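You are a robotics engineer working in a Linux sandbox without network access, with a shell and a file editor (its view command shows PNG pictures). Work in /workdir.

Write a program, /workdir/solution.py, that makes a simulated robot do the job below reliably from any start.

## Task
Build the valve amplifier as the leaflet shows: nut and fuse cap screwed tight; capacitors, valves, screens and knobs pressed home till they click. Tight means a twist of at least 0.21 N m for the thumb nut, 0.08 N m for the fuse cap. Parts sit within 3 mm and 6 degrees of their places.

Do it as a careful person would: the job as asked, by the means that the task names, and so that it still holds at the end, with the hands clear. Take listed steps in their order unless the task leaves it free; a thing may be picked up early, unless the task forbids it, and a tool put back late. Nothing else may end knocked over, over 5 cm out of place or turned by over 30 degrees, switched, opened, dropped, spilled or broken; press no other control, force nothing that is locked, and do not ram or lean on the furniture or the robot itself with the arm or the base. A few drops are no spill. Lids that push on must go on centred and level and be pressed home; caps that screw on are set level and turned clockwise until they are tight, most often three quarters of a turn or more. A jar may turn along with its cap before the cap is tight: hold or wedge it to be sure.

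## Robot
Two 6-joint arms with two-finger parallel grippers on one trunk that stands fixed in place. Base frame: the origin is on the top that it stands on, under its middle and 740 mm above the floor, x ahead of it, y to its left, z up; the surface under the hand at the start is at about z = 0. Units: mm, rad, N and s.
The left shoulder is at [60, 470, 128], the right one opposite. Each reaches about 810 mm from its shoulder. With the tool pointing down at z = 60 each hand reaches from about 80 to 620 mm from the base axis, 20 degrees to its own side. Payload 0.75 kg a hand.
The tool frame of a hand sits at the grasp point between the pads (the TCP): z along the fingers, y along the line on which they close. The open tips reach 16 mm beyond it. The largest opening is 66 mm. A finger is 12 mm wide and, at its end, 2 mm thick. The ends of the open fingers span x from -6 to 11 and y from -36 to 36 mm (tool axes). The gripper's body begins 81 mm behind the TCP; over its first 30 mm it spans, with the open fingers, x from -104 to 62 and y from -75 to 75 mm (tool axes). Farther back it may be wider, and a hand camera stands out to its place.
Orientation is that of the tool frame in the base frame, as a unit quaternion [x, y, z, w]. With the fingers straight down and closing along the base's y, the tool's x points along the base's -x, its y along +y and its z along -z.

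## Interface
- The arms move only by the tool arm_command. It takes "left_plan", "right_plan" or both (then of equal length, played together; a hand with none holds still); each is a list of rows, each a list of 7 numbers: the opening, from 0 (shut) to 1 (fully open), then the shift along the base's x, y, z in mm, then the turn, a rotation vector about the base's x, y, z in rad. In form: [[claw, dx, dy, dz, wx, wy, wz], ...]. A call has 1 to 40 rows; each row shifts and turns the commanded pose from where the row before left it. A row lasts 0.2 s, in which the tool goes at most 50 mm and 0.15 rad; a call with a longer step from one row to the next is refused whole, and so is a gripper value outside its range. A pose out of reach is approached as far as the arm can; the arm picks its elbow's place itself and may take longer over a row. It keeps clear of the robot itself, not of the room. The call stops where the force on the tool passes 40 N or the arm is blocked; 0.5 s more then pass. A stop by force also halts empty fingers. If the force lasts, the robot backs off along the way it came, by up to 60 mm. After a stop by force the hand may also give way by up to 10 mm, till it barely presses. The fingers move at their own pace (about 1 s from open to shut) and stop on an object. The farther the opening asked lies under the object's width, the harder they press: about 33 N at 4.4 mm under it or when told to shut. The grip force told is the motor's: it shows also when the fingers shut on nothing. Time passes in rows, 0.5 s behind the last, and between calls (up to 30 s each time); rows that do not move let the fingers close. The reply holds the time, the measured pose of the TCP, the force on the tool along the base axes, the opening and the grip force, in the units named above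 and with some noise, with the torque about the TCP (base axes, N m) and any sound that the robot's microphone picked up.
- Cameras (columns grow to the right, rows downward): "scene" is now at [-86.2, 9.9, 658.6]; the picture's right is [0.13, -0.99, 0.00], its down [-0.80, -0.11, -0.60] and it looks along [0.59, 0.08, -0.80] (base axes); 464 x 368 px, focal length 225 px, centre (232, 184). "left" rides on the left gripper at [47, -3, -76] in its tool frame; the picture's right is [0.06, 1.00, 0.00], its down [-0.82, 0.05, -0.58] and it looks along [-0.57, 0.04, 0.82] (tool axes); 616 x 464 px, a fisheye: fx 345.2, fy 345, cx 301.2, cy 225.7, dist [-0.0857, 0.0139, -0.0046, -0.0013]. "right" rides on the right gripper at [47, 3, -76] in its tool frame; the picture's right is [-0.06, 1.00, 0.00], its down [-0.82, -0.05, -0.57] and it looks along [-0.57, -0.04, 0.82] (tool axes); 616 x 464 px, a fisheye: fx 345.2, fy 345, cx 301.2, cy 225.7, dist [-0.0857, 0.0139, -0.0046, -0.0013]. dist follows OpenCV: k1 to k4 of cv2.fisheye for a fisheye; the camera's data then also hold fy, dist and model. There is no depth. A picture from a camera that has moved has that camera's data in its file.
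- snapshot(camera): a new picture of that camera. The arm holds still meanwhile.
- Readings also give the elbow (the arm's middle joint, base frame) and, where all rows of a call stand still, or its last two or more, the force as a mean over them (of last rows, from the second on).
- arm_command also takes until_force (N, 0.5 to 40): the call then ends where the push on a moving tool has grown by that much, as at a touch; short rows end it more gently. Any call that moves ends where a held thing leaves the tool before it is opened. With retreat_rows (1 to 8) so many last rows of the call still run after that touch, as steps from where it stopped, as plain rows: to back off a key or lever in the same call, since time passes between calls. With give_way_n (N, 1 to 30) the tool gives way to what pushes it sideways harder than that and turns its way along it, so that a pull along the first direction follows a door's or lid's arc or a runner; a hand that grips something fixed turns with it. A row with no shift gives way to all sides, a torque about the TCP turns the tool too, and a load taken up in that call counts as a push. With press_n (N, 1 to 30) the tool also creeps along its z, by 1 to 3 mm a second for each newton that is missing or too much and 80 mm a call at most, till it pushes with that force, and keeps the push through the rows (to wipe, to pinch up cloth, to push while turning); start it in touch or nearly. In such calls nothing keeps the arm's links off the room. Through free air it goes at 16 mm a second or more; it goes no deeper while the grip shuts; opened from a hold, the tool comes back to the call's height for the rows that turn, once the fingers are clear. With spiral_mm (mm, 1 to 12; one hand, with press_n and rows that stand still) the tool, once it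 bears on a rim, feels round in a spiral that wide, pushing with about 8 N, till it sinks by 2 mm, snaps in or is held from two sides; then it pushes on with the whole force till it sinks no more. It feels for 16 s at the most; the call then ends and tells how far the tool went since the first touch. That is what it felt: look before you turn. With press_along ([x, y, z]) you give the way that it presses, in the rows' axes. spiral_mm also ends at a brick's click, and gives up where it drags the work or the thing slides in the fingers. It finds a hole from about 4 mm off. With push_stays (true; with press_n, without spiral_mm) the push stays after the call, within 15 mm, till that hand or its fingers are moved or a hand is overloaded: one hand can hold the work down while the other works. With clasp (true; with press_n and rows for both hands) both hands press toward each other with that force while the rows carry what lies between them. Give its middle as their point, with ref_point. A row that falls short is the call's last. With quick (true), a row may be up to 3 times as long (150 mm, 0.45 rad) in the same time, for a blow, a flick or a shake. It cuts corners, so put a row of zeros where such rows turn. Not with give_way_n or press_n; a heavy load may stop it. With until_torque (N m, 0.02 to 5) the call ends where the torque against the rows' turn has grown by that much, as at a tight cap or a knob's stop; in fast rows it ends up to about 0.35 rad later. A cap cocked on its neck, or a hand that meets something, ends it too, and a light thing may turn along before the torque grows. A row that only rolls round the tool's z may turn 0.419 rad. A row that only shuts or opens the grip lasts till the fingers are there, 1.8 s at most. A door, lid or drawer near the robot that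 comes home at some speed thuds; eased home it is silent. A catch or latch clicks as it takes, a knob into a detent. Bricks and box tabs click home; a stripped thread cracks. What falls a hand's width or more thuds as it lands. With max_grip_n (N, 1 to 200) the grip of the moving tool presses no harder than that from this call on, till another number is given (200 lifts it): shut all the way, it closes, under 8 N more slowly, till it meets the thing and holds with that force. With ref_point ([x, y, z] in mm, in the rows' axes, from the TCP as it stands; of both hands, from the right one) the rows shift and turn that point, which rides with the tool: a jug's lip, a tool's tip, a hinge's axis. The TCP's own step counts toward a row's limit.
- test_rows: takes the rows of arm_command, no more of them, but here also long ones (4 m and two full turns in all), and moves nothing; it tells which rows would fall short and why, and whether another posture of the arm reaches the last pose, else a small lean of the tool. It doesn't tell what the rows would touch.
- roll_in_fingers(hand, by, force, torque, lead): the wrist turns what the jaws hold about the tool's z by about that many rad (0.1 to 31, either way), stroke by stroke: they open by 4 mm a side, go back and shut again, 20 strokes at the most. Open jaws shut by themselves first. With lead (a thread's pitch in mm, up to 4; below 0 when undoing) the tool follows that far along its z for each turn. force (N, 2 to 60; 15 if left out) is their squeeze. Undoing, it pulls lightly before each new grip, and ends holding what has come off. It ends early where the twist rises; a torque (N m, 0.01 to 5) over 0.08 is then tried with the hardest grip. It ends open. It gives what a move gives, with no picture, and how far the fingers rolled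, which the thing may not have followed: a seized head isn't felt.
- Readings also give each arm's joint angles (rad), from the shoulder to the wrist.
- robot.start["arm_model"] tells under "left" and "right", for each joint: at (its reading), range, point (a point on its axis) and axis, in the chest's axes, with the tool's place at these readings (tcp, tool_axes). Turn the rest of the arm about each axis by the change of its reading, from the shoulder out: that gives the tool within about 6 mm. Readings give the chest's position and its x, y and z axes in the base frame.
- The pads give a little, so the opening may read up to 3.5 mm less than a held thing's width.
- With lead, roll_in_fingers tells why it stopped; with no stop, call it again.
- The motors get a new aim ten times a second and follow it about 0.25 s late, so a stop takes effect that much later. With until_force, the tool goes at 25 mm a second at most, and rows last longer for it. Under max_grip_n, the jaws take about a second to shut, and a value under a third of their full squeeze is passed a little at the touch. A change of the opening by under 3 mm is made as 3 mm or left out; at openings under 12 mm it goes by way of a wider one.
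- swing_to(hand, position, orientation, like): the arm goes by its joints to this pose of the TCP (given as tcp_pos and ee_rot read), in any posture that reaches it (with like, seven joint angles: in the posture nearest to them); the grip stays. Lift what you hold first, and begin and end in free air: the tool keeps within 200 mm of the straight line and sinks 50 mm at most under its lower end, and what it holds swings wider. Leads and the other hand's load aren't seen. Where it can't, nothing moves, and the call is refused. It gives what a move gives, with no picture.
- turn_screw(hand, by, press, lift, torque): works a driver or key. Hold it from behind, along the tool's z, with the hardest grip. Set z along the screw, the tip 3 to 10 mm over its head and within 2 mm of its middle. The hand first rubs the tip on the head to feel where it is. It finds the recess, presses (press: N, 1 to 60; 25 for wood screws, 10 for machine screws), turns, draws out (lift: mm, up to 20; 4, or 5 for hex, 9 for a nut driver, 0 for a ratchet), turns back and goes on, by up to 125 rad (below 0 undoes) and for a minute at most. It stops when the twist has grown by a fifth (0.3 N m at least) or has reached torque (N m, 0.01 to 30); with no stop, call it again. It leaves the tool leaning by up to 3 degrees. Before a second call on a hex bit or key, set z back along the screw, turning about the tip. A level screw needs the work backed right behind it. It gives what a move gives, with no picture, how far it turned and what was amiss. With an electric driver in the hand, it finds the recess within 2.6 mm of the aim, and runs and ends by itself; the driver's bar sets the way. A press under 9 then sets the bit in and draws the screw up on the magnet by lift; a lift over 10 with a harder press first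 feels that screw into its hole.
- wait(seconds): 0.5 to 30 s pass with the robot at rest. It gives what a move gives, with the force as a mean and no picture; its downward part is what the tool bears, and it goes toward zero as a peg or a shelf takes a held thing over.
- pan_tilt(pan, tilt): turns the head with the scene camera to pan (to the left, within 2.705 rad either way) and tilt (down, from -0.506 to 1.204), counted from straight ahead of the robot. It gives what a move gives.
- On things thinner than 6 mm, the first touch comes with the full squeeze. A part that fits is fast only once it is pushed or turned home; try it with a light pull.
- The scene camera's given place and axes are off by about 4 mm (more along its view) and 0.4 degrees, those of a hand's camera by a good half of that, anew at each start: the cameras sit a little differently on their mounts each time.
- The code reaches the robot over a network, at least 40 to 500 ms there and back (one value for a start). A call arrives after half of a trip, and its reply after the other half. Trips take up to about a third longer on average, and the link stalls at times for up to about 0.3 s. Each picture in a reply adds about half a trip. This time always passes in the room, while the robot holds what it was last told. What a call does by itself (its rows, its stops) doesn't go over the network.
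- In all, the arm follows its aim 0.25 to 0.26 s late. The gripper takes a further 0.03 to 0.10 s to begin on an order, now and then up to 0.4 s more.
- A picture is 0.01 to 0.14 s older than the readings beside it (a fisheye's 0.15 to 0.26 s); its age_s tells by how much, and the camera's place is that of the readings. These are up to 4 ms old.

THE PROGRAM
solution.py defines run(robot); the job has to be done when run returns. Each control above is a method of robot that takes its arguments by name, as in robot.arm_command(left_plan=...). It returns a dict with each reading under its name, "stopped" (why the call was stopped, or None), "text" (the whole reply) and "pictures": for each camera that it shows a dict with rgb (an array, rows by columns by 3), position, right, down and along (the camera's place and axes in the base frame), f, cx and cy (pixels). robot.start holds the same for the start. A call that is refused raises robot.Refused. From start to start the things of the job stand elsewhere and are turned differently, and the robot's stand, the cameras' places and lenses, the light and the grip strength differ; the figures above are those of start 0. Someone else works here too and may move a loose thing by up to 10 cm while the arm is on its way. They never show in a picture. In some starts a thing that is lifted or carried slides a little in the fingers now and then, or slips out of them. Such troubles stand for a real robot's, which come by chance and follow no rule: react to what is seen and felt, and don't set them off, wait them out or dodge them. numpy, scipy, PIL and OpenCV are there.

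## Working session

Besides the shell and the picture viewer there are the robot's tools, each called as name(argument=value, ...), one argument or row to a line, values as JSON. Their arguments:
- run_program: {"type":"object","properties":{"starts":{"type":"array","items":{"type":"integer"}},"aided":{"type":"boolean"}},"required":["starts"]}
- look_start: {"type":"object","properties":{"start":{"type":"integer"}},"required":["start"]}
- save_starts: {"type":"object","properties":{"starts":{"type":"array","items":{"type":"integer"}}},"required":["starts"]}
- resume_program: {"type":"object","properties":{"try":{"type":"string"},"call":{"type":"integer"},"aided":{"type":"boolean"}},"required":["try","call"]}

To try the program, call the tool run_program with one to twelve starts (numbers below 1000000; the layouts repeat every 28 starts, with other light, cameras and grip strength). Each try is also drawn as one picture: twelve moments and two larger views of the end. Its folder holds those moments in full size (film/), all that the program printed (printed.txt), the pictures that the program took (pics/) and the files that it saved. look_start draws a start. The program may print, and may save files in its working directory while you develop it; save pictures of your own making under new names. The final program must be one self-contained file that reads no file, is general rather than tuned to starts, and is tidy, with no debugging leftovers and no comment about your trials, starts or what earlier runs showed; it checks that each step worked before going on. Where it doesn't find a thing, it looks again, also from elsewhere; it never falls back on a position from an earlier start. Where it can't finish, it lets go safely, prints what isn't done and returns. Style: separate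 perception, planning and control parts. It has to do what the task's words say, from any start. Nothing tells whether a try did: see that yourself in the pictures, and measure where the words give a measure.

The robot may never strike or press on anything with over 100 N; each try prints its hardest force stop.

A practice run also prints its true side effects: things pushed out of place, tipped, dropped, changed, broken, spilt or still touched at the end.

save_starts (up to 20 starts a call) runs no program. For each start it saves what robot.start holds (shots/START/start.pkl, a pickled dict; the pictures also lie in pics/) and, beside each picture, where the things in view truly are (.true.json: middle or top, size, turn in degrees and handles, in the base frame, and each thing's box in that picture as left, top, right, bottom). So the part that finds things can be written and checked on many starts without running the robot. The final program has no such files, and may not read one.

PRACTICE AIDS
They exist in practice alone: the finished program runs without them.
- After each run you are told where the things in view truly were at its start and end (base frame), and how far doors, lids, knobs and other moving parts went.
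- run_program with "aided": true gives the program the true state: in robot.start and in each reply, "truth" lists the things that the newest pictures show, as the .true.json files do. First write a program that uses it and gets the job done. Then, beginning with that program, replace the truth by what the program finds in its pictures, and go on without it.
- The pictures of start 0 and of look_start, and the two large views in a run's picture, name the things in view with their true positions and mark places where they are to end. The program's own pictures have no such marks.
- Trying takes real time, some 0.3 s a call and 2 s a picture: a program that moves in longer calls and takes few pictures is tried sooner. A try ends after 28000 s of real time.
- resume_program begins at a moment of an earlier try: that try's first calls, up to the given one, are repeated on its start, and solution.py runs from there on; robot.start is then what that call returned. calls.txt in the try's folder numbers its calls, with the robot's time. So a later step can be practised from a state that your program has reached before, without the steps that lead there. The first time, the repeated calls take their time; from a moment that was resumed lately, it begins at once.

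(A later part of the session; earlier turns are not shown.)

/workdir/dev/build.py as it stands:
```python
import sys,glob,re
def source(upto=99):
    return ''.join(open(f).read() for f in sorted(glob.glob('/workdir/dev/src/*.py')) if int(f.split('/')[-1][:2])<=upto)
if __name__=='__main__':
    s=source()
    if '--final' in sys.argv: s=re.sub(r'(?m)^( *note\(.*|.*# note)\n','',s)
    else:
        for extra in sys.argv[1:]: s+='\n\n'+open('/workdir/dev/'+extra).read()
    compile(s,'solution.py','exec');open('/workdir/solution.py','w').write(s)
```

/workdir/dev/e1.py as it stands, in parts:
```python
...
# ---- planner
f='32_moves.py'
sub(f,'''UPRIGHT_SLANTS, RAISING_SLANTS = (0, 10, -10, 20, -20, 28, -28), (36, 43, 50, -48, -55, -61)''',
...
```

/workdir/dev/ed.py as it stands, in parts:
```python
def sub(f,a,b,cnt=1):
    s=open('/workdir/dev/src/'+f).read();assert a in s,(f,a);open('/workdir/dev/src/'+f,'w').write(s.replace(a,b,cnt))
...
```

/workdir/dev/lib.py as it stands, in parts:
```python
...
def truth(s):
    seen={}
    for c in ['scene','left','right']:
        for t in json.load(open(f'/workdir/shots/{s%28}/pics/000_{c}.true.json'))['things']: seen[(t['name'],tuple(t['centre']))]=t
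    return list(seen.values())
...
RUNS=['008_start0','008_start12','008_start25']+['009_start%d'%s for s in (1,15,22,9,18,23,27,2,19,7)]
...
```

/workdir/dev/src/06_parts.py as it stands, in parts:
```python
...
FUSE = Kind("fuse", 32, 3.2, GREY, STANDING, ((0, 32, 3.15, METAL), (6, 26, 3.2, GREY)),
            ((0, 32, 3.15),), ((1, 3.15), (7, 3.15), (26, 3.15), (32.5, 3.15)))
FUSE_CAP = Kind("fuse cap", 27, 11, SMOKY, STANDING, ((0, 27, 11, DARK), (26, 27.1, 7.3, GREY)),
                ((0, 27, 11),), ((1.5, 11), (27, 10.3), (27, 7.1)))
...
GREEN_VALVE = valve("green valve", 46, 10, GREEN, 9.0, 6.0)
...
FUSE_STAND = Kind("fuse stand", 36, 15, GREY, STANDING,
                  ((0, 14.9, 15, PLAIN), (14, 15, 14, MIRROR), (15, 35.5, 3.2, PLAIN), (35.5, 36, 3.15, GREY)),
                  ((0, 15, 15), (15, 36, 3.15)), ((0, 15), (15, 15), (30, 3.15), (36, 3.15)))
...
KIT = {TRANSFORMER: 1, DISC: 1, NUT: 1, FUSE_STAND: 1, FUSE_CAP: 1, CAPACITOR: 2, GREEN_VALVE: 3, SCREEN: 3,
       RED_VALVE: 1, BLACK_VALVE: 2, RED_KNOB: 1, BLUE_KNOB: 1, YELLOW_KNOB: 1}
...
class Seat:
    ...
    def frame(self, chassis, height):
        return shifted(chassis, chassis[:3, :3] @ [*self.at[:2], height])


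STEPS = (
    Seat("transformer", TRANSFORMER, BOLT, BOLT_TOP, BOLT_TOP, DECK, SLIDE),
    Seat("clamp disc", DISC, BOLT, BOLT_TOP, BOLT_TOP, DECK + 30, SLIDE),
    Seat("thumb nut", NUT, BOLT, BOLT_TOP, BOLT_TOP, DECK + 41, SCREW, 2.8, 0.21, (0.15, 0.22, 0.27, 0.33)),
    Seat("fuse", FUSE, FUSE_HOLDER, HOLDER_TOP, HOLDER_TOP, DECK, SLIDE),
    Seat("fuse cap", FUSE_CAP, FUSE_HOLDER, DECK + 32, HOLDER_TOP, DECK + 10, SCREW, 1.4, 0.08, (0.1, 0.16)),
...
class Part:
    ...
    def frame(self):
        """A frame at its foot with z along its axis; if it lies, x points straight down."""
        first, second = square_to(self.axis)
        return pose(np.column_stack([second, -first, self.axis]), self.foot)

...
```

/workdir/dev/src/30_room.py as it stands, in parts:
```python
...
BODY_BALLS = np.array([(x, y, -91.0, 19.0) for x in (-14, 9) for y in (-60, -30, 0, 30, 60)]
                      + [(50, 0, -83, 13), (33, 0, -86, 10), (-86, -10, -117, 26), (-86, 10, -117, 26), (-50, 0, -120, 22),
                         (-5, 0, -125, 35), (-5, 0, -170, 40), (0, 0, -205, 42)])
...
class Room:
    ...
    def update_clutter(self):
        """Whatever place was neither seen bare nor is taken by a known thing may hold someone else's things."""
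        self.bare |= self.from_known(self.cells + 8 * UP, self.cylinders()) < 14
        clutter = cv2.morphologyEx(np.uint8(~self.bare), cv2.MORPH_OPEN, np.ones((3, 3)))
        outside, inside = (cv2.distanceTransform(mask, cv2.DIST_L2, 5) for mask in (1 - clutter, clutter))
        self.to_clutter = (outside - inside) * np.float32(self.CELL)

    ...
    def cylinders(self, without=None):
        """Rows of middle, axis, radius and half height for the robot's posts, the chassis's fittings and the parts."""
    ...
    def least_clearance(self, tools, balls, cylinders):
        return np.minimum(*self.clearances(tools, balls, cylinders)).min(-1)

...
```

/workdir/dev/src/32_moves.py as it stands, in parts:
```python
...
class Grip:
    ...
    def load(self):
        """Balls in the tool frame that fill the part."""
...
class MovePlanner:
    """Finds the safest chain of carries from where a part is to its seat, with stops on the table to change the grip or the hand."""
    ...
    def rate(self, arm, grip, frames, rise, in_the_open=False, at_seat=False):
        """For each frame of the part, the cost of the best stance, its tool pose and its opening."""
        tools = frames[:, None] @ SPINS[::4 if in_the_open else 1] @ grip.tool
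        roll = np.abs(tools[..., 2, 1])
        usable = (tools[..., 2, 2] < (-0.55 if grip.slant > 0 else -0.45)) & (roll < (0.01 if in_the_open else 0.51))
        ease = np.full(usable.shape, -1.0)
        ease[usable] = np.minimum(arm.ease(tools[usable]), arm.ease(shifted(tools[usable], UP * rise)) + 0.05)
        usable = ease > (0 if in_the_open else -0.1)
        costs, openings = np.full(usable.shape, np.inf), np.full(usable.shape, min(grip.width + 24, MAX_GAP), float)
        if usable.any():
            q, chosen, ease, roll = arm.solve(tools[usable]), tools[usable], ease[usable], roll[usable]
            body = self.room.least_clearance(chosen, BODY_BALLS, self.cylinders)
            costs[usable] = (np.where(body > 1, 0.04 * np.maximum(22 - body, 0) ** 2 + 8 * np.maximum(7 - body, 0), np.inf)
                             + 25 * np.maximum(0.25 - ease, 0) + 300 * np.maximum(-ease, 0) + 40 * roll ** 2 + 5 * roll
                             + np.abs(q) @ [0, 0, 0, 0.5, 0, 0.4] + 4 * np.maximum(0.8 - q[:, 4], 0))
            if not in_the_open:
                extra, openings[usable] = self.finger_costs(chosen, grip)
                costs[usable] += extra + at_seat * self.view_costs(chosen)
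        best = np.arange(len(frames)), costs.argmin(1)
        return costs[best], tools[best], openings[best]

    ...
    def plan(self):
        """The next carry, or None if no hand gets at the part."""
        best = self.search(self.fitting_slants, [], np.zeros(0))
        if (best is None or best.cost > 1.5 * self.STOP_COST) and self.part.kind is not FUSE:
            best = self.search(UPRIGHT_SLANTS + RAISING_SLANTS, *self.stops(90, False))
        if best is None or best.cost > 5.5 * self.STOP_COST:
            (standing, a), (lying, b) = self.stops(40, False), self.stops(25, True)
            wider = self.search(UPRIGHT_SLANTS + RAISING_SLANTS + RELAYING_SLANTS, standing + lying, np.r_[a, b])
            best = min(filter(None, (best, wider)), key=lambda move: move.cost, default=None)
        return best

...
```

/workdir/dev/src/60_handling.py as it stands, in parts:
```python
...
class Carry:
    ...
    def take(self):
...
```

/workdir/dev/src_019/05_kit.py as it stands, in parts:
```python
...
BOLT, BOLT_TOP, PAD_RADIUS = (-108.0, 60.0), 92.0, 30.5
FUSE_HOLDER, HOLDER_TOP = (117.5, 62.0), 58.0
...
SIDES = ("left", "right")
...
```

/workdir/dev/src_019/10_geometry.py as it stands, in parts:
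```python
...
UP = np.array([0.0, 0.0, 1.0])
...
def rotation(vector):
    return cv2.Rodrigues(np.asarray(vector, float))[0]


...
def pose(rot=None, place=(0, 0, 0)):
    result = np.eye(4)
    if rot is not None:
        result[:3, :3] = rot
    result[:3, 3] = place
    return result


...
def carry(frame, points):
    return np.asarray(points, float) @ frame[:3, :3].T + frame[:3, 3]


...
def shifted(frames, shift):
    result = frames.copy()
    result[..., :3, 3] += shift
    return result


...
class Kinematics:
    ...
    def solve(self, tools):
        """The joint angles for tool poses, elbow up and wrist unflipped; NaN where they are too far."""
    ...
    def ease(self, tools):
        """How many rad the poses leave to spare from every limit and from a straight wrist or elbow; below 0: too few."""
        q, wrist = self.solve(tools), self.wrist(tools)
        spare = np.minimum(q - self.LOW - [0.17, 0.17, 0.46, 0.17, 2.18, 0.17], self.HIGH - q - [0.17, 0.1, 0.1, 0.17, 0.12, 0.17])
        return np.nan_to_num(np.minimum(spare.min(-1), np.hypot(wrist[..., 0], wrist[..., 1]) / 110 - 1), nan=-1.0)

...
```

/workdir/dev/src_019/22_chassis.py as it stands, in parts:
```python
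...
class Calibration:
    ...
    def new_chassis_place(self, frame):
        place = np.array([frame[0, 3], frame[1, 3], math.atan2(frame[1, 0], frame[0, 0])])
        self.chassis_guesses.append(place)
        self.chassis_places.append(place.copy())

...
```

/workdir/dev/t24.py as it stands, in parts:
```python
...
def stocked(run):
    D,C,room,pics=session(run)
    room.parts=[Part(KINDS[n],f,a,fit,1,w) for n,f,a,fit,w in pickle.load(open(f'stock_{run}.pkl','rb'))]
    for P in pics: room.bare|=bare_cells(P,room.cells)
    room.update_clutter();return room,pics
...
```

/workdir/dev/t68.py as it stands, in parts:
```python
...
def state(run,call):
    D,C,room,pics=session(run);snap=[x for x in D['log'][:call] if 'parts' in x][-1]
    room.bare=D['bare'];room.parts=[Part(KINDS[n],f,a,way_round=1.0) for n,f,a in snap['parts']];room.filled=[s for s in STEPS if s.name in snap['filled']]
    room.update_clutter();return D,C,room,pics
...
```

```bash
cd /workdir/dev; export OMP_NUM_THREADS=1; cat > t83.py <<'E'
from t68 import *
for run,call,kind in (('019_start313',222,FUSE_CAP),('019_start318',488,GREEN_VALVE),('019_start317',200,FUSE)):
    D,C,room,pics=state(run,call);part=room.loose(kind)[0];seat=STEPS[len(room.filled)]
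    for k in range(4):
        m=MovePlanner(room,part,seat,[]).plan()
        if m is None: print(run,'NONE');break
        arm=C.arms[m.side]
        print(run,seat.name,m.side,m.grip.slant,round(m.cost,1),'q take',arm.solve(m.take.tool),'q leave',arm.solve(m.leave.tool),'body',room.least_clearance(m.take.tool,BODY_BALLS,room.cylinders(part)))
        if not m.stop: break
        room.parts.remove(part);part=m.stop;room.parts.append(part)
E
python3 t83.py; cat > t84.py <<'E'
# planner on true layouts with perturbed positions: worst costs
from lib import *
import collections
KINDS={k.name:k for k in KIT}
rng=np.random.default_rng(int(sys.argv[1]))
from t24 import stocked
for run in RUNS[int(sys.argv[1])::2]:
  for rep in range(2):
    room,pics=stocked(run);d=np.r_[rng.normal(size=2)*6,0]
    for p in room.parts: p.foot=p.foot+d+np.r_[rng.normal(size=2)*2,0]
    room.leaflet=shifted(room.leaflet,d);room.calibration.new_chassis_place(shifted(room.calibration.chassis,d));room.bare=np.roll(room.bare,np.round(d[:2]/5).astype(int),(0,1));room.update_clutter()
    loose=list(room.parts);out=[];t=time.time()
    for seat in STEPS:
        tgt=seat.frame(room.calibration.chassis,seat.home)[:3,3]
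        part=min([p for p in loose if p.kind is (FUSE_STAND if seat.kind is FUSE else seat.kind)],key=lambda p:np.linalg.norm(p.middle-tgt));loose.remove(part);w='';c=0
        for k in range(5):
            m=MovePlanner(room,part,seat,[]).plan()
            if m is None: w+='NONE';c=999;break
            arm=room.calibration.arms[m.side];c=c or m.cost
            e=min(arm.ease(m.take.tool),arm.ease(m.leave.tool));b=room.least_clearance(m.take.tool,BODY_BALLS,room.cylinders(part))
            w+='%s%d%s%s '%(m.side[0],m.grip.slant,'(e%.2f)'%e if e<0.1 else '','(b%.0f)'%b if b<9 else '');room.parts.remove(part)
            if m.stop is None: room.filled.append(seat);break
            part=m.stop;room.parts.append(part)
        if c>62 or '(' in w or (seat.kind is FUSE and (c>15)): out.append('%s %.0f:%s'%(seat.name,c,w.strip()))
    print(run[4:],'%.0fs'%(time.time()-t),' | '.join(out),flush=True)
E
timeout 560 python3 t84.py 0 > o0.txt 2>&1 & timeout 560 python3 t84.py 1 > o1.txt 2>&1; wait; cat o0.txt o1.txt
```

```text
019_start313 fuse right -20 6.9 q take [ 1.31  0.86  0.92  0.    1.01 -0.  ] q leave [ 0.77  0.61  1.25  0.19  0.98 -0.56] body 51.3600055278045
019_start318 V3 left -105 47.6 q take [0.22 0.96 0.74 0.11 1.17 0.07] q leave [ 0.63  0.37  1.82 -0.32  0.94  1.61] body 7.52296990050991
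019_start318 V3 left 43 16.8 q take [ 0.21  0.67  1.49  0.66  1.52 -2.37] q leave [0.46 0.61 1.51 0.31 1.71 0.39] body 28.4950432830397
019_start318 V3 left 0 0.0 q take [ 0.64  0.18  2.03 -0.    0.94 -0.01] q leave [ 1.11  0.4   1.53 -0.    1.21  0.  ] body 43.26972198486328
019_start317 thumb nut right 0 17.5 q take [ 0.76  0.34  1.75  0.    1.04 -0.03] q leave [1.2  0.43 1.63 0.   1.08 0.15] body 89.30079650878906
019_start317 thumb nut left 0 0.0 q take [ 1.28  0.83  0.92 -0.    1.4  -0.03] q leave [ 1.39  0.03  1.92 -0.    1.2  -0.  ] body 62.41450500488281
start0 17s screen V3 30:l36(b8) l0
start0 22s 
start25 19s C2 29:l43(e0.03) l0
start25 20s C2 29:l43(e0.03) l0
start15 19s C2 42:r50(e0.07)(b8) r-20 | screen V3 59:r-128(e0.10) r-48 l0
start15 18s C1 32:r-61(b8) l0 | C2 40:r50(e0.07) r-20 | V4 28:l50(b8) l0 | screen V3 57:r-128(e0.09) r-48 l0
start9 13s fuse 15:r35 | C2 59:l36(e-0.09) l0
start9 14s fuse 15:r35 | C2 33:l36(e-0.01) l0
start23 14s 
start23 18s 
start2 19s 
start2 15s 
start7 23s 
start7 19s 
start12 16s 
start12 19s V4 36:l-61(b6) l0 | screen V4 31:r50(b8) l0
start1 17s 
start1 17s 
start22 23s V1 56:r-61(b5) l0
start22 17s C1 59:l-61(b4) l0 | screen V4 24:r-55(e0.08) r0 | V1 60:r-61(b4) l0
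start18 13s V2 28:r-61(e0.03) r-10 | LEVEL 11:r10(e0.05)
start18 12s V2 28:r-61(e0.03) r-10 | LEVEL 11:r10(e0.04)
start27 23s 
start27 26s V5 44:l-128(e0.07) l50 l0
start19 16s fuse cap 31:l28(b6) l0 | C1 28:l-61(e0.02) l0 | V5 62:l50(b3) l0
start19 16s C1 27:l-61(e0.03) l0 | V1 25:r-61(e0.08) l0 | V5 62:l50(b3) l0
```

```bash
cd /workdir/dev; export OMP_NUM_THREADS=1; python3 - <<'E'
from ed import *
sub('32_moves.py','8 * np.maximum(7 - body, 0)','12 * np.maximum(7 - body, 0)')
sub('32_moves.py','5.5 * self.STOP_COST','3.5 * self.STOP_COST')
E
sed -i "s/('019_start313',222,FUSE_CAP)/('019_start313',260,FUSE_CAP)/; s/,('019_start317',200,FUSE)//" t83.py; python3 t83.py; sed -i 's/range(2):/range(1):/' t84.py; timeout 560 python3 t84.py 0 > o0.txt 2>&1 & timeout 560 python3 t84.py 1 > o1.txt 2>&1; wait; cat o0.txt o1.txt; cat src/26_parts.py
```

```text
start0 20s screen V3 30:l36(b8) l0
start25 16s C2 24:l43(e0.04) l0
start15 19s C1 32:r-61(b8) l-10 | C2 41:r50(e0.07) r-20 | V4 27:l50(b9) l0 | screen V3 49:r-128(e0.09) r-48 l0
start9 17s fuse 16:r35 | C2 36:l36(e-0.02) l0
start23 16s 
start2 16s 
start7 21s 
start12 18s 
start1 14s 
start22 24s screen V2 42:r50(b6) l0
start18 13s V2 28:r-61(e0.03) l0 | LEVEL 11:r10(e0.04)
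start27 22s 
start19 19s C1 27:l-61(e0.06) l0


# =====================================================================================================
# Perception: the parts
# =====================================================================================================

def tones(picture):
    """Each pixel's warmth, greenness and lightness, counted from those of the wood around it."""
    r, g, b = np.moveaxis(np.log(picture.smooth), -1, 0)
    values = np.dstack([r - b, g - (r + b) / 2, g])
    small = values[::8, ::8]
    wood = (np.abs(small[..., 0] - 0.7) < 0.35) & (np.abs(small[..., 1] - 0.06) < 0.15) & (small[..., 2] > 3.7)
    wood &= picture.blocked[::8, ::8] == 0
    usual = np.median(small[wood], 0) if wood.sum() > 25 else np.array([0.65, 0.05, 4.8])
    wood &= np.abs(small[..., 0] - usual[0] + 0.3 * np.maximum(small[..., 2] - usual[2], 0)) < 0.17
    sums = cv2.GaussianBlur(np.dstack([(small - usual) * wood[..., None], wood]).astype(np.float32), (0, 0), 4)
    local = (usual + sums[..., :3] / (sums[..., 3:] + 0.03)).astype(np.float32)
    return values - cv2.resize(local, values.shape[1::-1])


@lru_cache(maxsize=1)
def looks_of(picture):
    """For each look, an image that runs from -1 (unlike it) to 1 (like it); 0 where the view is blocked."""
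    warm, green, light = np.moveaxis(tones(picture), -1, 0)
    bright = np.clip(light, 0, 1)
    looks = np.zeros((GLASS + 1,) + warm.shape, np.float32)

    def define(look, *margins):
        looks[look] = np.clip(np.min(margins, 0), -1, 1) * (picture.blocked == 0)

    define(WARM, (warm + light + 0.72) * 2.5)
    define(WOOD, (0.17 - np.abs(warm)) * 10, (0.08 - np.abs(green)) * 20, (light + 0.8) * 4)
    define(BLUE, (-0.255 - green - 0.15 * warm + 0.5 * np.clip(-0.9 - warm, 0, 0.3)) * 9, (-0.4 - warm) * 4)
    define(GREEN, (green - 0.15) * 7, (-0.05 - warm) * 4)
    define(RED, (-0.17 - green) * 7, (warm + 0.3) * 4)
    define(GREENISH, (green - 0.03) * 9)
    define(REDDISH, (-0.04 - green) * 9)
    define(ORANGE, (warm - 0.25 + 0.6 * bright) * 3.5, (0.17 - green) * 12, (green + 0.15) * 10)
    define(YELLOW, (green + 0.08 * np.clip(warm, 0, 1) - 0.13 + 0.1 * bright) * 9, (warm + 0.8 * bright + 0.05) * 4)
    define(GREY, (-0.23 - warm) * 5, (light + 1.5 * np.minimum(warm + 0.55, 0) + 0.33) * 4, (0.08 - green) * 12, (green + 0.17) * 15)
    define(BRASS, (light - 0.25) * 4, (-0.1 - warm) * 5, np.minimum((green + 0.08) * 15, 0.6))
    define(BAND, np.maximum((green - 0.035) * 14, -0.2), np.maximum((warm + 0.35) * 4, -0.2))
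    define(LIT, (light + 0.6) * 2.5)
    define(SHADE, (-0.35 - light) * 2.5)
    define(SMOKY, (-0.2 - warm) * 6, (warm + 0.74) * 8, (0.1 - green) * 12, (green + 0.19) * 15, 1.1 - 2.5 * np.clip(light, 0, 0.6))
    define(DARK, (-0.66 - light - 0.8 * warm) * 3, (warm - light + 0.27) * 4, (0.1 - green) * 10, (green + 0.17) * 15)
    define(SILVER, (-0.3 - warm) * 5, (warm + 1.0) * 6, (0.1 - green) * 12, (green + 0.2) * 15)
    define(SMOKY, np.maximum(looks[SMOKY], looks[DARK]))
    define(BRASS, np.maximum(looks[BRASS], looks[YELLOW]))
    define(MIRROR, -np.maximum(np.maximum(looks[BLUE], 0.5 * looks[DARK]), 0))
    return looks


def cast(kind, feet, axes, eye, rays, grown=0.0):
    """For each pose (foot, axis) of a part and each ray, the look that the ray meets; -1 where it passes by."""
    offsets, axes, rays = (np.asarray(v, np.float32) for v in (eye - feet, axes, rays))
    start, climb_rate = (offsets * axes).sum(1)[:, None], axes @ rays.T
    climb_rate[np.abs(climb_rate) < 1e-5] = 1e-5
    a = np.maximum(1 - climb_rate ** 2, 1e-6)
    b = offsets @ rays.T - climb_rate * start
    spare = b * b - a * ((offsets ** 2).sum(1)[:, None] - start ** 2)
    nearest, met = np.full(a.shape, np.inf, np.float32), np.full(a.shape, -1, np.int8)
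    for low, high, radius, look in kind.guise(axes[0, 2] > 0.7)[1]:
        root = np.sqrt(np.maximum(spare + a * (radius + grown) ** 2, 0))
        ends = (low - grown - start) / climb_rate, (high + grown - start) / climb_rate
        wall, face = (-b - root) / a, np.minimum(*ends)
        enter = np.maximum(wall, face)
        hit = (enter < np.minimum((root - b) / a, np.maximum(*ends))) & (enter < nearest)
        if look == GLASS:
            met[hit & (met < 0)] = GLASS
            continue
        if look == METAL:
            outward = offsets[:, 2:] + enter * rays[:, 2] - (start + enter * climb_rate) * axes[:, 2:]
            upward = rays[:, 2] + 2 * np.where(wall > face, root * outward / radius ** 2, -climb_rate * axes[:, 2:])
            look = np.where(upward > 0.05, GREY, MIRROR)
        nearest, met = np.where(hit, enter, nearest), np.where(hit, look, met).astype(np.int8)
    return met


class Patch:
    """The rays of a picture through a ball, with the looks that they show."""

    def __init__(self, picture, middle, radius, count):
        self.eye = picture.eye
        across, up = square_to(unit(middle - self.eye))
        index = np.arange(count) + 0.5
        distance = np.linalg.norm(middle - self.eye)
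        reach = radius * distance / math.sqrt(max(distance ** 2 - radius ** 2, 0.3 * distance ** 2)) * np.sqrt(index / count)
        points = middle + (reach * np.cos(2.39996 * index))[:, None] * across + (reach * np.sin(2.39996 * index))[:, None] * up
        self.rays = unit(points - self.eye)
        pixels = picture.project(points)
        self.free = sample(picture.blocked, pixels, 1) == 0
        self.looks = np.array([sample(image, pixels) for image in looks_of(picture)] + [np.zeros(count)])

    def scores(self, kind, feet, axes):
        met = cast(kind, feet, axes, self.eye, self.rays)
        return (self.looks[met, np.arange(len(self.rays))] * np.where(met == BAND, 3, 1)).sum(1)

    def judge(self, kind, foot, axis):
        """How well a part at this pose fits (1 at best), and how much of it is in view."""
        met, grown = (cast(kind, foot[None], axis[None], self.eye, self.rays, size)[0] for size in (0, 1.5))
        around = (cast(kind, foot[None], axis[None], self.eye, self.rays, 6)[0] >= 0) & (grown < 0) & self.free
        values = self.looks[met, np.arange(len(met))]
        groups = [values[(met == look) & self.free] for look in range(BLUE, MIRROR)]
        weights = np.sqrt([len(group) for group in groups])
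        if not weights.any() or not around.any():
            return 0.0, 0.0
        inside = sum(weight * group.mean() for weight, group in zip(weights, groups) if weight) / weights.sum()
        spill = (self.looks[kind.guise(axis[2] > 0.7)[0], around] > 0).mean()
        return float(inside + values[met >= MIRROR].sum() / (met >= 0).sum() - 1.5 * spill), float(self.free[met >= 0].mean())


def resting(kind, state, guesses, level=0.0):
    """Feet and axes for rows of (x, y, heading) of a part's middle."""
    if state == LYING:
        axes = np.c_[np.cos(guesses[:, 2]), np.sin(guesses[:, 2]), np.zeros(len(guesses))]
    else:
        axes = np.tile(UP if state == STANDING else -UP, (len(guesses), 1))
    height = level + (kind.radius if state == LYING else kind.height / 2)
    return np.c_[guesses[:, :2], np.full(len(guesses), height)] - axes * kind.height / 2, axes


def fit_resting(picture, kind, state, middle, heading_guess, doubt, level=0.0, rays=500):
    """Fits a part that rests on a level, near a guess of its middle and of its heading (None: any)."""
    size = math.hypot(kind.radius, kind.height / 2)
    turn = 0.0 if state != LYING else doubt / 40
    headings = np.linspace(0, 2 * math.pi, 400) if heading_guess is None else heading_guess + math.pi * np.arange(120)
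    guesses = np.random.default_rng(0).normal(size=(len(headings), 3)) * [doubt, doubt, turn] / 2
    guesses += np.c_[np.tile(middle[:2], (len(headings), 1)), headings]
    middle = np.r_[middle[:2], level + (kind.radius if state == LYING else kind.height / 2)]
    for count, spread in ((400, doubt / 3), (rays, doubt / 16 + 0.4)):
        patch = Patch(picture, middle, size + 3 * spread + 6, count)
        best, value = climb(lambda g: patch.scores(kind, *resting(kind, state, g, level)), guesses,
                            np.array([spread, spread, spread / 25]), 3, 60)
        guesses, middle[:2] = best[None], best[:2]
    feet, axes = resting(kind, state, np.array([best, best + [0, 0, math.pi]]), level)
    lead = np.subtract(*patch.scores(kind, feet, axes))
    index = int(lead < 0)
    part = Part(kind, feet[index], axes[index], *patch.judge(kind, feet[index], axes[index]), abs(lead) / max(value, 1))
    if kind is FUSE_STAND:
        part.fit = min(part.fit, rim_contrast(picture, part))
    return part


def rim_contrast(picture, stand):
    """How clearly the wooden stand's top is lighter than what lies around it."""
    ring = np.array([heading(angle) for angle in np.arange(24) * math.pi / 12])
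    inner, outer = (stand.foot + UP * STAND_TOP + (stand.kind.radius + step) * ring for step in (-2, 2))
    contrast = np.log(sample(picture.smooth, picture.project(inner), 1) / sample(picture.smooth, picture.project(outer), 1))
    free = picture.sees(inner) & picture.sees(outer)
    return float(np.clip(10 * contrast[free, 0], -1, 1).mean()) if free.sum() > 8 else 0.0


def way_round_by_ends(picture, tube):
    """Evidence that a lying capacitor or screen points as its axis says: its metal top mirrors the wood."""
    for sign in (1, -1):
        end = tube.middle + sign * tube.axis * tube.kind.height / 2
        facing = sign * tube.axis @ unit(picture.eye - end)
        points = end + np.array([y * np.cross(UP, tube.axis) + z * UP for y in (-9, -7, 7, 9) for z in (-3, 0, 3)])
        if facing > 0.25:
            seen = sample(looks_of(picture)[WARM], picture.project(points)).mean()
            return sign * seen * min(4 * (facing - 0.25), 1) * min(250 / np.linalg.norm(picture.eye - end), 1)
    return 0.0


def seeds(picture, look, room):
    """Pixels in the middle of patches of a look that lie on the wood, with each patch's half width in mm."""
    looks = looks_of(picture)
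    image = cv2.GaussianBlur(np.maximum(looks[look], 0), (0, 0), 1.5)
    depth = cv2.distanceTransform((image > 0.2).astype(np.uint8), cv2.DIST_L2, 3) + image
    rows, columns = np.nonzero((depth >= cv2.dilate(depth, np.ones((21, 21)))) & (image > 0.3))
    order = np.argsort(-depth[rows, columns])
    pixels = np.c_[columns, rows][order].astype(float)
    spots = picture.on_level(pixels, 15.0)
    distance = np.linalg.norm(spots - picture.eye, axis=1)
    ring = spots[:, None] + 50 * np.array([heading(a) for a in np.arange(16) * math.pi / 8])
    wood = sample(looks[WOOD], picture.project(ring)) * (room.from_furniture(ring) > 10)
    good = (wood.sum(1) > 0.5) & (distance < 450) & room.in_work_area(spots) & ~room.hidden(picture.eye, spots)
    return zip(pixels[good], (depth[rows, columns][order] * distance / picture.focal[0])[good])


def find_loose(picture, room, kinds, any_state=False):
    """Every part of these kinds that the picture seems to show on the table."""
    finds = []
    guises = [(kind, state, *kind.guise(state == STANDING)) for kind in kinds
              for state in ((STANDING, LYING, UPSIDE_DOWN) if any_state else (kind.usually,))]
    for look in sorted({key for _, _, key, _ in guises}, key=lambda look: (look == GREY, look)):
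        for pixel, half_width in seeds(picture, look, room):
            ray = picture.rays(pixel)[None]
            if any(f.fit > 0.4 and cast(f.kind, f.foot[None], f.axis[None], picture.eye, ray, 2)[0, 0] >= 0 for f in finds):
                continue
            for kind, state, _, pieces in (guise for guise in guises if guise[2] == look):
                size = max(radius for *_, radius, shown in pieces if shown in (look, METAL, DARK, BRASS))
                if not 0.3 * size < half_width < 1.35 * size + 2 + (state != LYING) * size * kind.height / 150:
                    continue
                start = picture.on_level(pixel, kind.radius if state == LYING else 0.85 * kind.height)
                find = fit_resting(picture, kind, state, start, None if state == LYING else 0.0,
                                   8 + kind.height / 3 if state == LYING else 4 + size / 2)
                if find.fit > 0.15 and find.view > 0.6 and room.from_furniture(find.core * [1, 1, 0] + UP * 15).min() > kind.radius - 3:
                    finds.append(find)
    return finds


def overlap(a, b):
    """How deep two parts would lie in each other."""
    apart = np.linalg.norm((a.core[:, None] - b.core)[..., :2], axis=-1).min()
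    return a.kind.radius + b.kind.radius - apart


def refit(picture, part, doubt, rays=500):
    """A part fitted anew in a picture, as round as it was, with what the picture tells for that way round."""
    seen = fit_resting(picture, part.kind, part.state, part.middle, part.heading, doubt, part.level, rays)
    seen = seen if seen.axis @ part.axis >= 0 else seen.reversed()
    if seen.state == LYING:
        seen.way_round = way_round_by_ends(picture, seen) * (seen.fit > 0.2) if seen.kind in TUBES else 5 * seen.way_round * max(seen.fit, 0)
    return seen


def seen_close(picture, part):
    """A part fitted anew in a close picture, and turned end for end if that fits better."""
    seen = refit(picture, part, 8, 2000)
    if part.state == LYING:
        seen.way_round = 2 * seen.way_round + min(part.way_round, 1)
        return seen if seen.way_round >= 0 else seen.reversed()
    if part.kind.usually == LYING:
        return max(seen, refit(picture, part.reversed(), 8, 2000), key=lambda fit: fit.fit)
    return seen


def averaged(find, fits, eyes):
    """One pose from a find's fits in several pictures; it fits the worse the less they agree."""
    weights = np.array([(f.view * 250 / max(np.linalg.norm(f.middle - eye), 200)) ** 3 for f, eye in zip(fits, eyes)])
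    support = np.array([f.fit for f in fits]) * weights
    if not (support > 0).any():
        return Part(find.kind, find.foot, find.axis)
    trust = np.maximum(support, 0) ** 2
    axis, middle = unit(trust @ [f.axis for f in fits]), trust @ [f.middle for f in fits] / trust.sum()
    scatter = np.array([np.linalg.norm(f.middle - middle) + 20 * np.linalg.norm(np.cross(f.axis, axis)) for f in fits])
    fit = np.minimum(support, support / (1 + (scatter / 8) ** 4)).sum() / (weights.sum() + 0.3)
    way_round = [f.way_round for f in fits] @ (np.ones(len(fits)) if find.kind in TUBES else weights)
    part = Part(find.kind, middle - axis * find.kind.height / 2, axis, fit, 1.0, way_round)
    return part if way_round >= 0 else part.reversed()


def take_stock(pictures, room, wanted, known=(), any_state=False):
    """The best finds in the pictures for the wanted numbers of each kind, apart from the known parts."""
    candidates = []
    for find in sorted((f for p in pictures for f in find_loose(p, room, wanted, any_state)), key=lambda f: -f.fit):
        if not any(c.kind is find.kind and c.state == find.state and np.linalg.norm(c.middle - find.middle) < 10 for c in candidates):
            candidates.append(find)
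    fits, eyes = {find: [] for find in candidates}, {find: [] for find in candidates}
    for picture in pictures:
        for find in candidates:
            middle = find.middle[None]
            if np.linalg.norm(middle - picture.eye) < 480 and picture.sees(middle)[0] and not room.hidden(picture.eye, middle)[0]:
                fits[find].append(refit(picture, find, 6))
                eyes[find].append(picture.eye)
    chosen = []
    for find in sorted((averaged(c, fits[c], eyes[c]) for c in candidates), key=lambda f: -f.fit):
        lacking = sum(c.kind is find.kind for c in chosen) < wanted[find.kind]
        if lacking and find.fit > 0.15 and all(overlap(find, other) < 8 for other in (*chosen, *known)):
            chosen.append(find)
    return chosen


def bare_cells(picture, cells):
    """Which cells of the table the picture shows as bare wood."""
    rays = cells - picture.eye
    distance = np.linalg.norm(rays, axis=-1)
    wood = sample(cv2.blur(looks_of(picture)[WOOD], (3, 3)), picture.project(cells))
    return (wood > 0.1) & (distance < 650) & (rays[..., 2] < -0.35 * distance)Traceback (most recent call last):
  File "/workdir/dev/t83.py", line 3, in <module>
    D,C,room,pics=state(run,call);part=room.loose(kind)[0];seat=STEPS[len(room.filled)]
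                                       ~~~~~~~~~~~~~~~~^^^
IndexError: list index out of range
```

```bash
cd /workdir/dev; export OMP_NUM_THREADS=1; grep -n "=====\|TROUBLE" ../runs/019_start313/notes.txt | tail -8 | cut -c1-120; python3 - <<'E'
from t68 import *
D=load('019_start313')
call=[i for i,e in enumerate(D['log']) if 'filled' in e and len(e['filled'])==4 and any(p[0]=='fuse cap' for p in e['parts'])]
print(call)
D,C,room,pics=state('019_start313',(call or [224])[0]+1);part=room.loose(FUSE_CAP)[0];seat=STEPS[4]
for k in range(4):
    m=MovePlanner(room,part,seat,[]).plan()
    if m is None: print('NONE');break
    arm=C.arms[m.side]
    print(seat.name,m.side,m.grip.slant,round(m.cost,1),'q take',arm.solve(m.take.tool),'q leave',arm.solve(m.leave.tool))
    if not m.stop: break
    room.parts.remove(part);part=m.stop;room.parts.append(part)
E
python3 build.py dbg.py; timeout 500 python3 mock.py 009_start22 2>&1 | tail -3
```

```text
116:[199 480s] ===== fuse
132:[223 532s] ===== fuse cap
133:[223 532s] TROUBLE no fuse cap is to be seen where a hand gets at it
135:[252 598s] TROUBLE no fuse cap is to be seen where a hand gets at it
137:[284 682s] TROUBLE no fuse cap is to be seen where a hand gets at it
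139:[316 765s] TROUBLE no fuse cap is to be seen where a hand gets at it
141:[350 852s] TROUBLE no fuse cap is to be seen where a hand gets at it
143:[384 935s] TROUBLE no fuse cap is to be seen where a hand gets at it
[]
The amplifier is built.
t 1441.8000000000973
Traceback (most recent call last):
  File "<stdin>", line 5, in <module>
IndexError: list index out of range
```

```bash
cd /workdir/dev; export OMP_NUM_THREADS=1; python3 - <<'E'
from t68 import *
D,C,room,pics=state('019_start313',220);part=room.loose(FUSE_CAP)[0];seat=STEPS[4];room.filled=list(STEPS[:4])
for k in range(4):
    m=MovePlanner(room,part,seat,[]).plan()
    if m is None: print('NONE');break
    arm=C.arms[m.side]
    print(seat.name,m.side,m.grip.slant,round(m.cost,1),'q take',arm.solve(m.take.tool),'q leave',arm.solve(m.leave.tool))
    if not m.stop: break
    room.parts.remove(part);part=m.stop;room.parts.append(part)
# how far the holder and the bolt are from the shoulders in all layouts
for s in range(28):
    t=[x for x in truth(s) if 'chassis' in x['name']][0];F=pose(rotation(UP*math.radians(t['yaw'])),np.r_[t['centre'][:2],0])
    print(s,t['yaw'],[int(min(np.linalg.norm((carry(F,[*p,0])-C.arms[h].shoulder)[:2]) for h in SIDES)) for p in (FUSE_HOLDER,BOLT)],end=' | ')
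E
```

```text
fuse cap left 0 27.8 q take [ 1.11  0.24  1.97 -0.    0.93  0.06] q leave [ 1.38  0.37  1.77 -0.    1.   -0.19]
fuse cap right 0 11.8 q take [ 1.42  0.75  1.1   0.    1.29 -0.02] q leave [ 0.83  0.91  0.63  0.    1.6  -0.42]
0 -90.0 [533, 467] | 1 10.0 [490, 395] | 2 -83.0 [478, 452] | 3 -90.0 [462, 468] | 4 -90.0 [533, 467] | 5 -86.0 [573, 473] | 6 -89.0 [551, 449] | 7 -177.0 [452, 534] | 8 -90.0 [533, 467] | 9 2.0 [439, 345] | 10 2.0 [481, 364] | 11 -90.0 [533, 467] | 12 2.0 [331, 223] | 13 -94.0 [513, 476] | 14 -90.0 [533, 467] | 15 -90.0 [560, 506] | 16 -90.0 [533, 467] | 17 -91.0 [553, 505] | 18 176.0 [459, 542] | 19 0.0 [329, 215] | 20 -90.0 [533, 467] | 21 -89.0 [455, 475] | 22 -90.0 [462, 468] | 23 101.0 [310, 423] | 24 7.0 [356, 261] | 25 96.0 [204, 363] | 26 -90.0 [462, 468] | 27 176.0 [398, 524] | 
```

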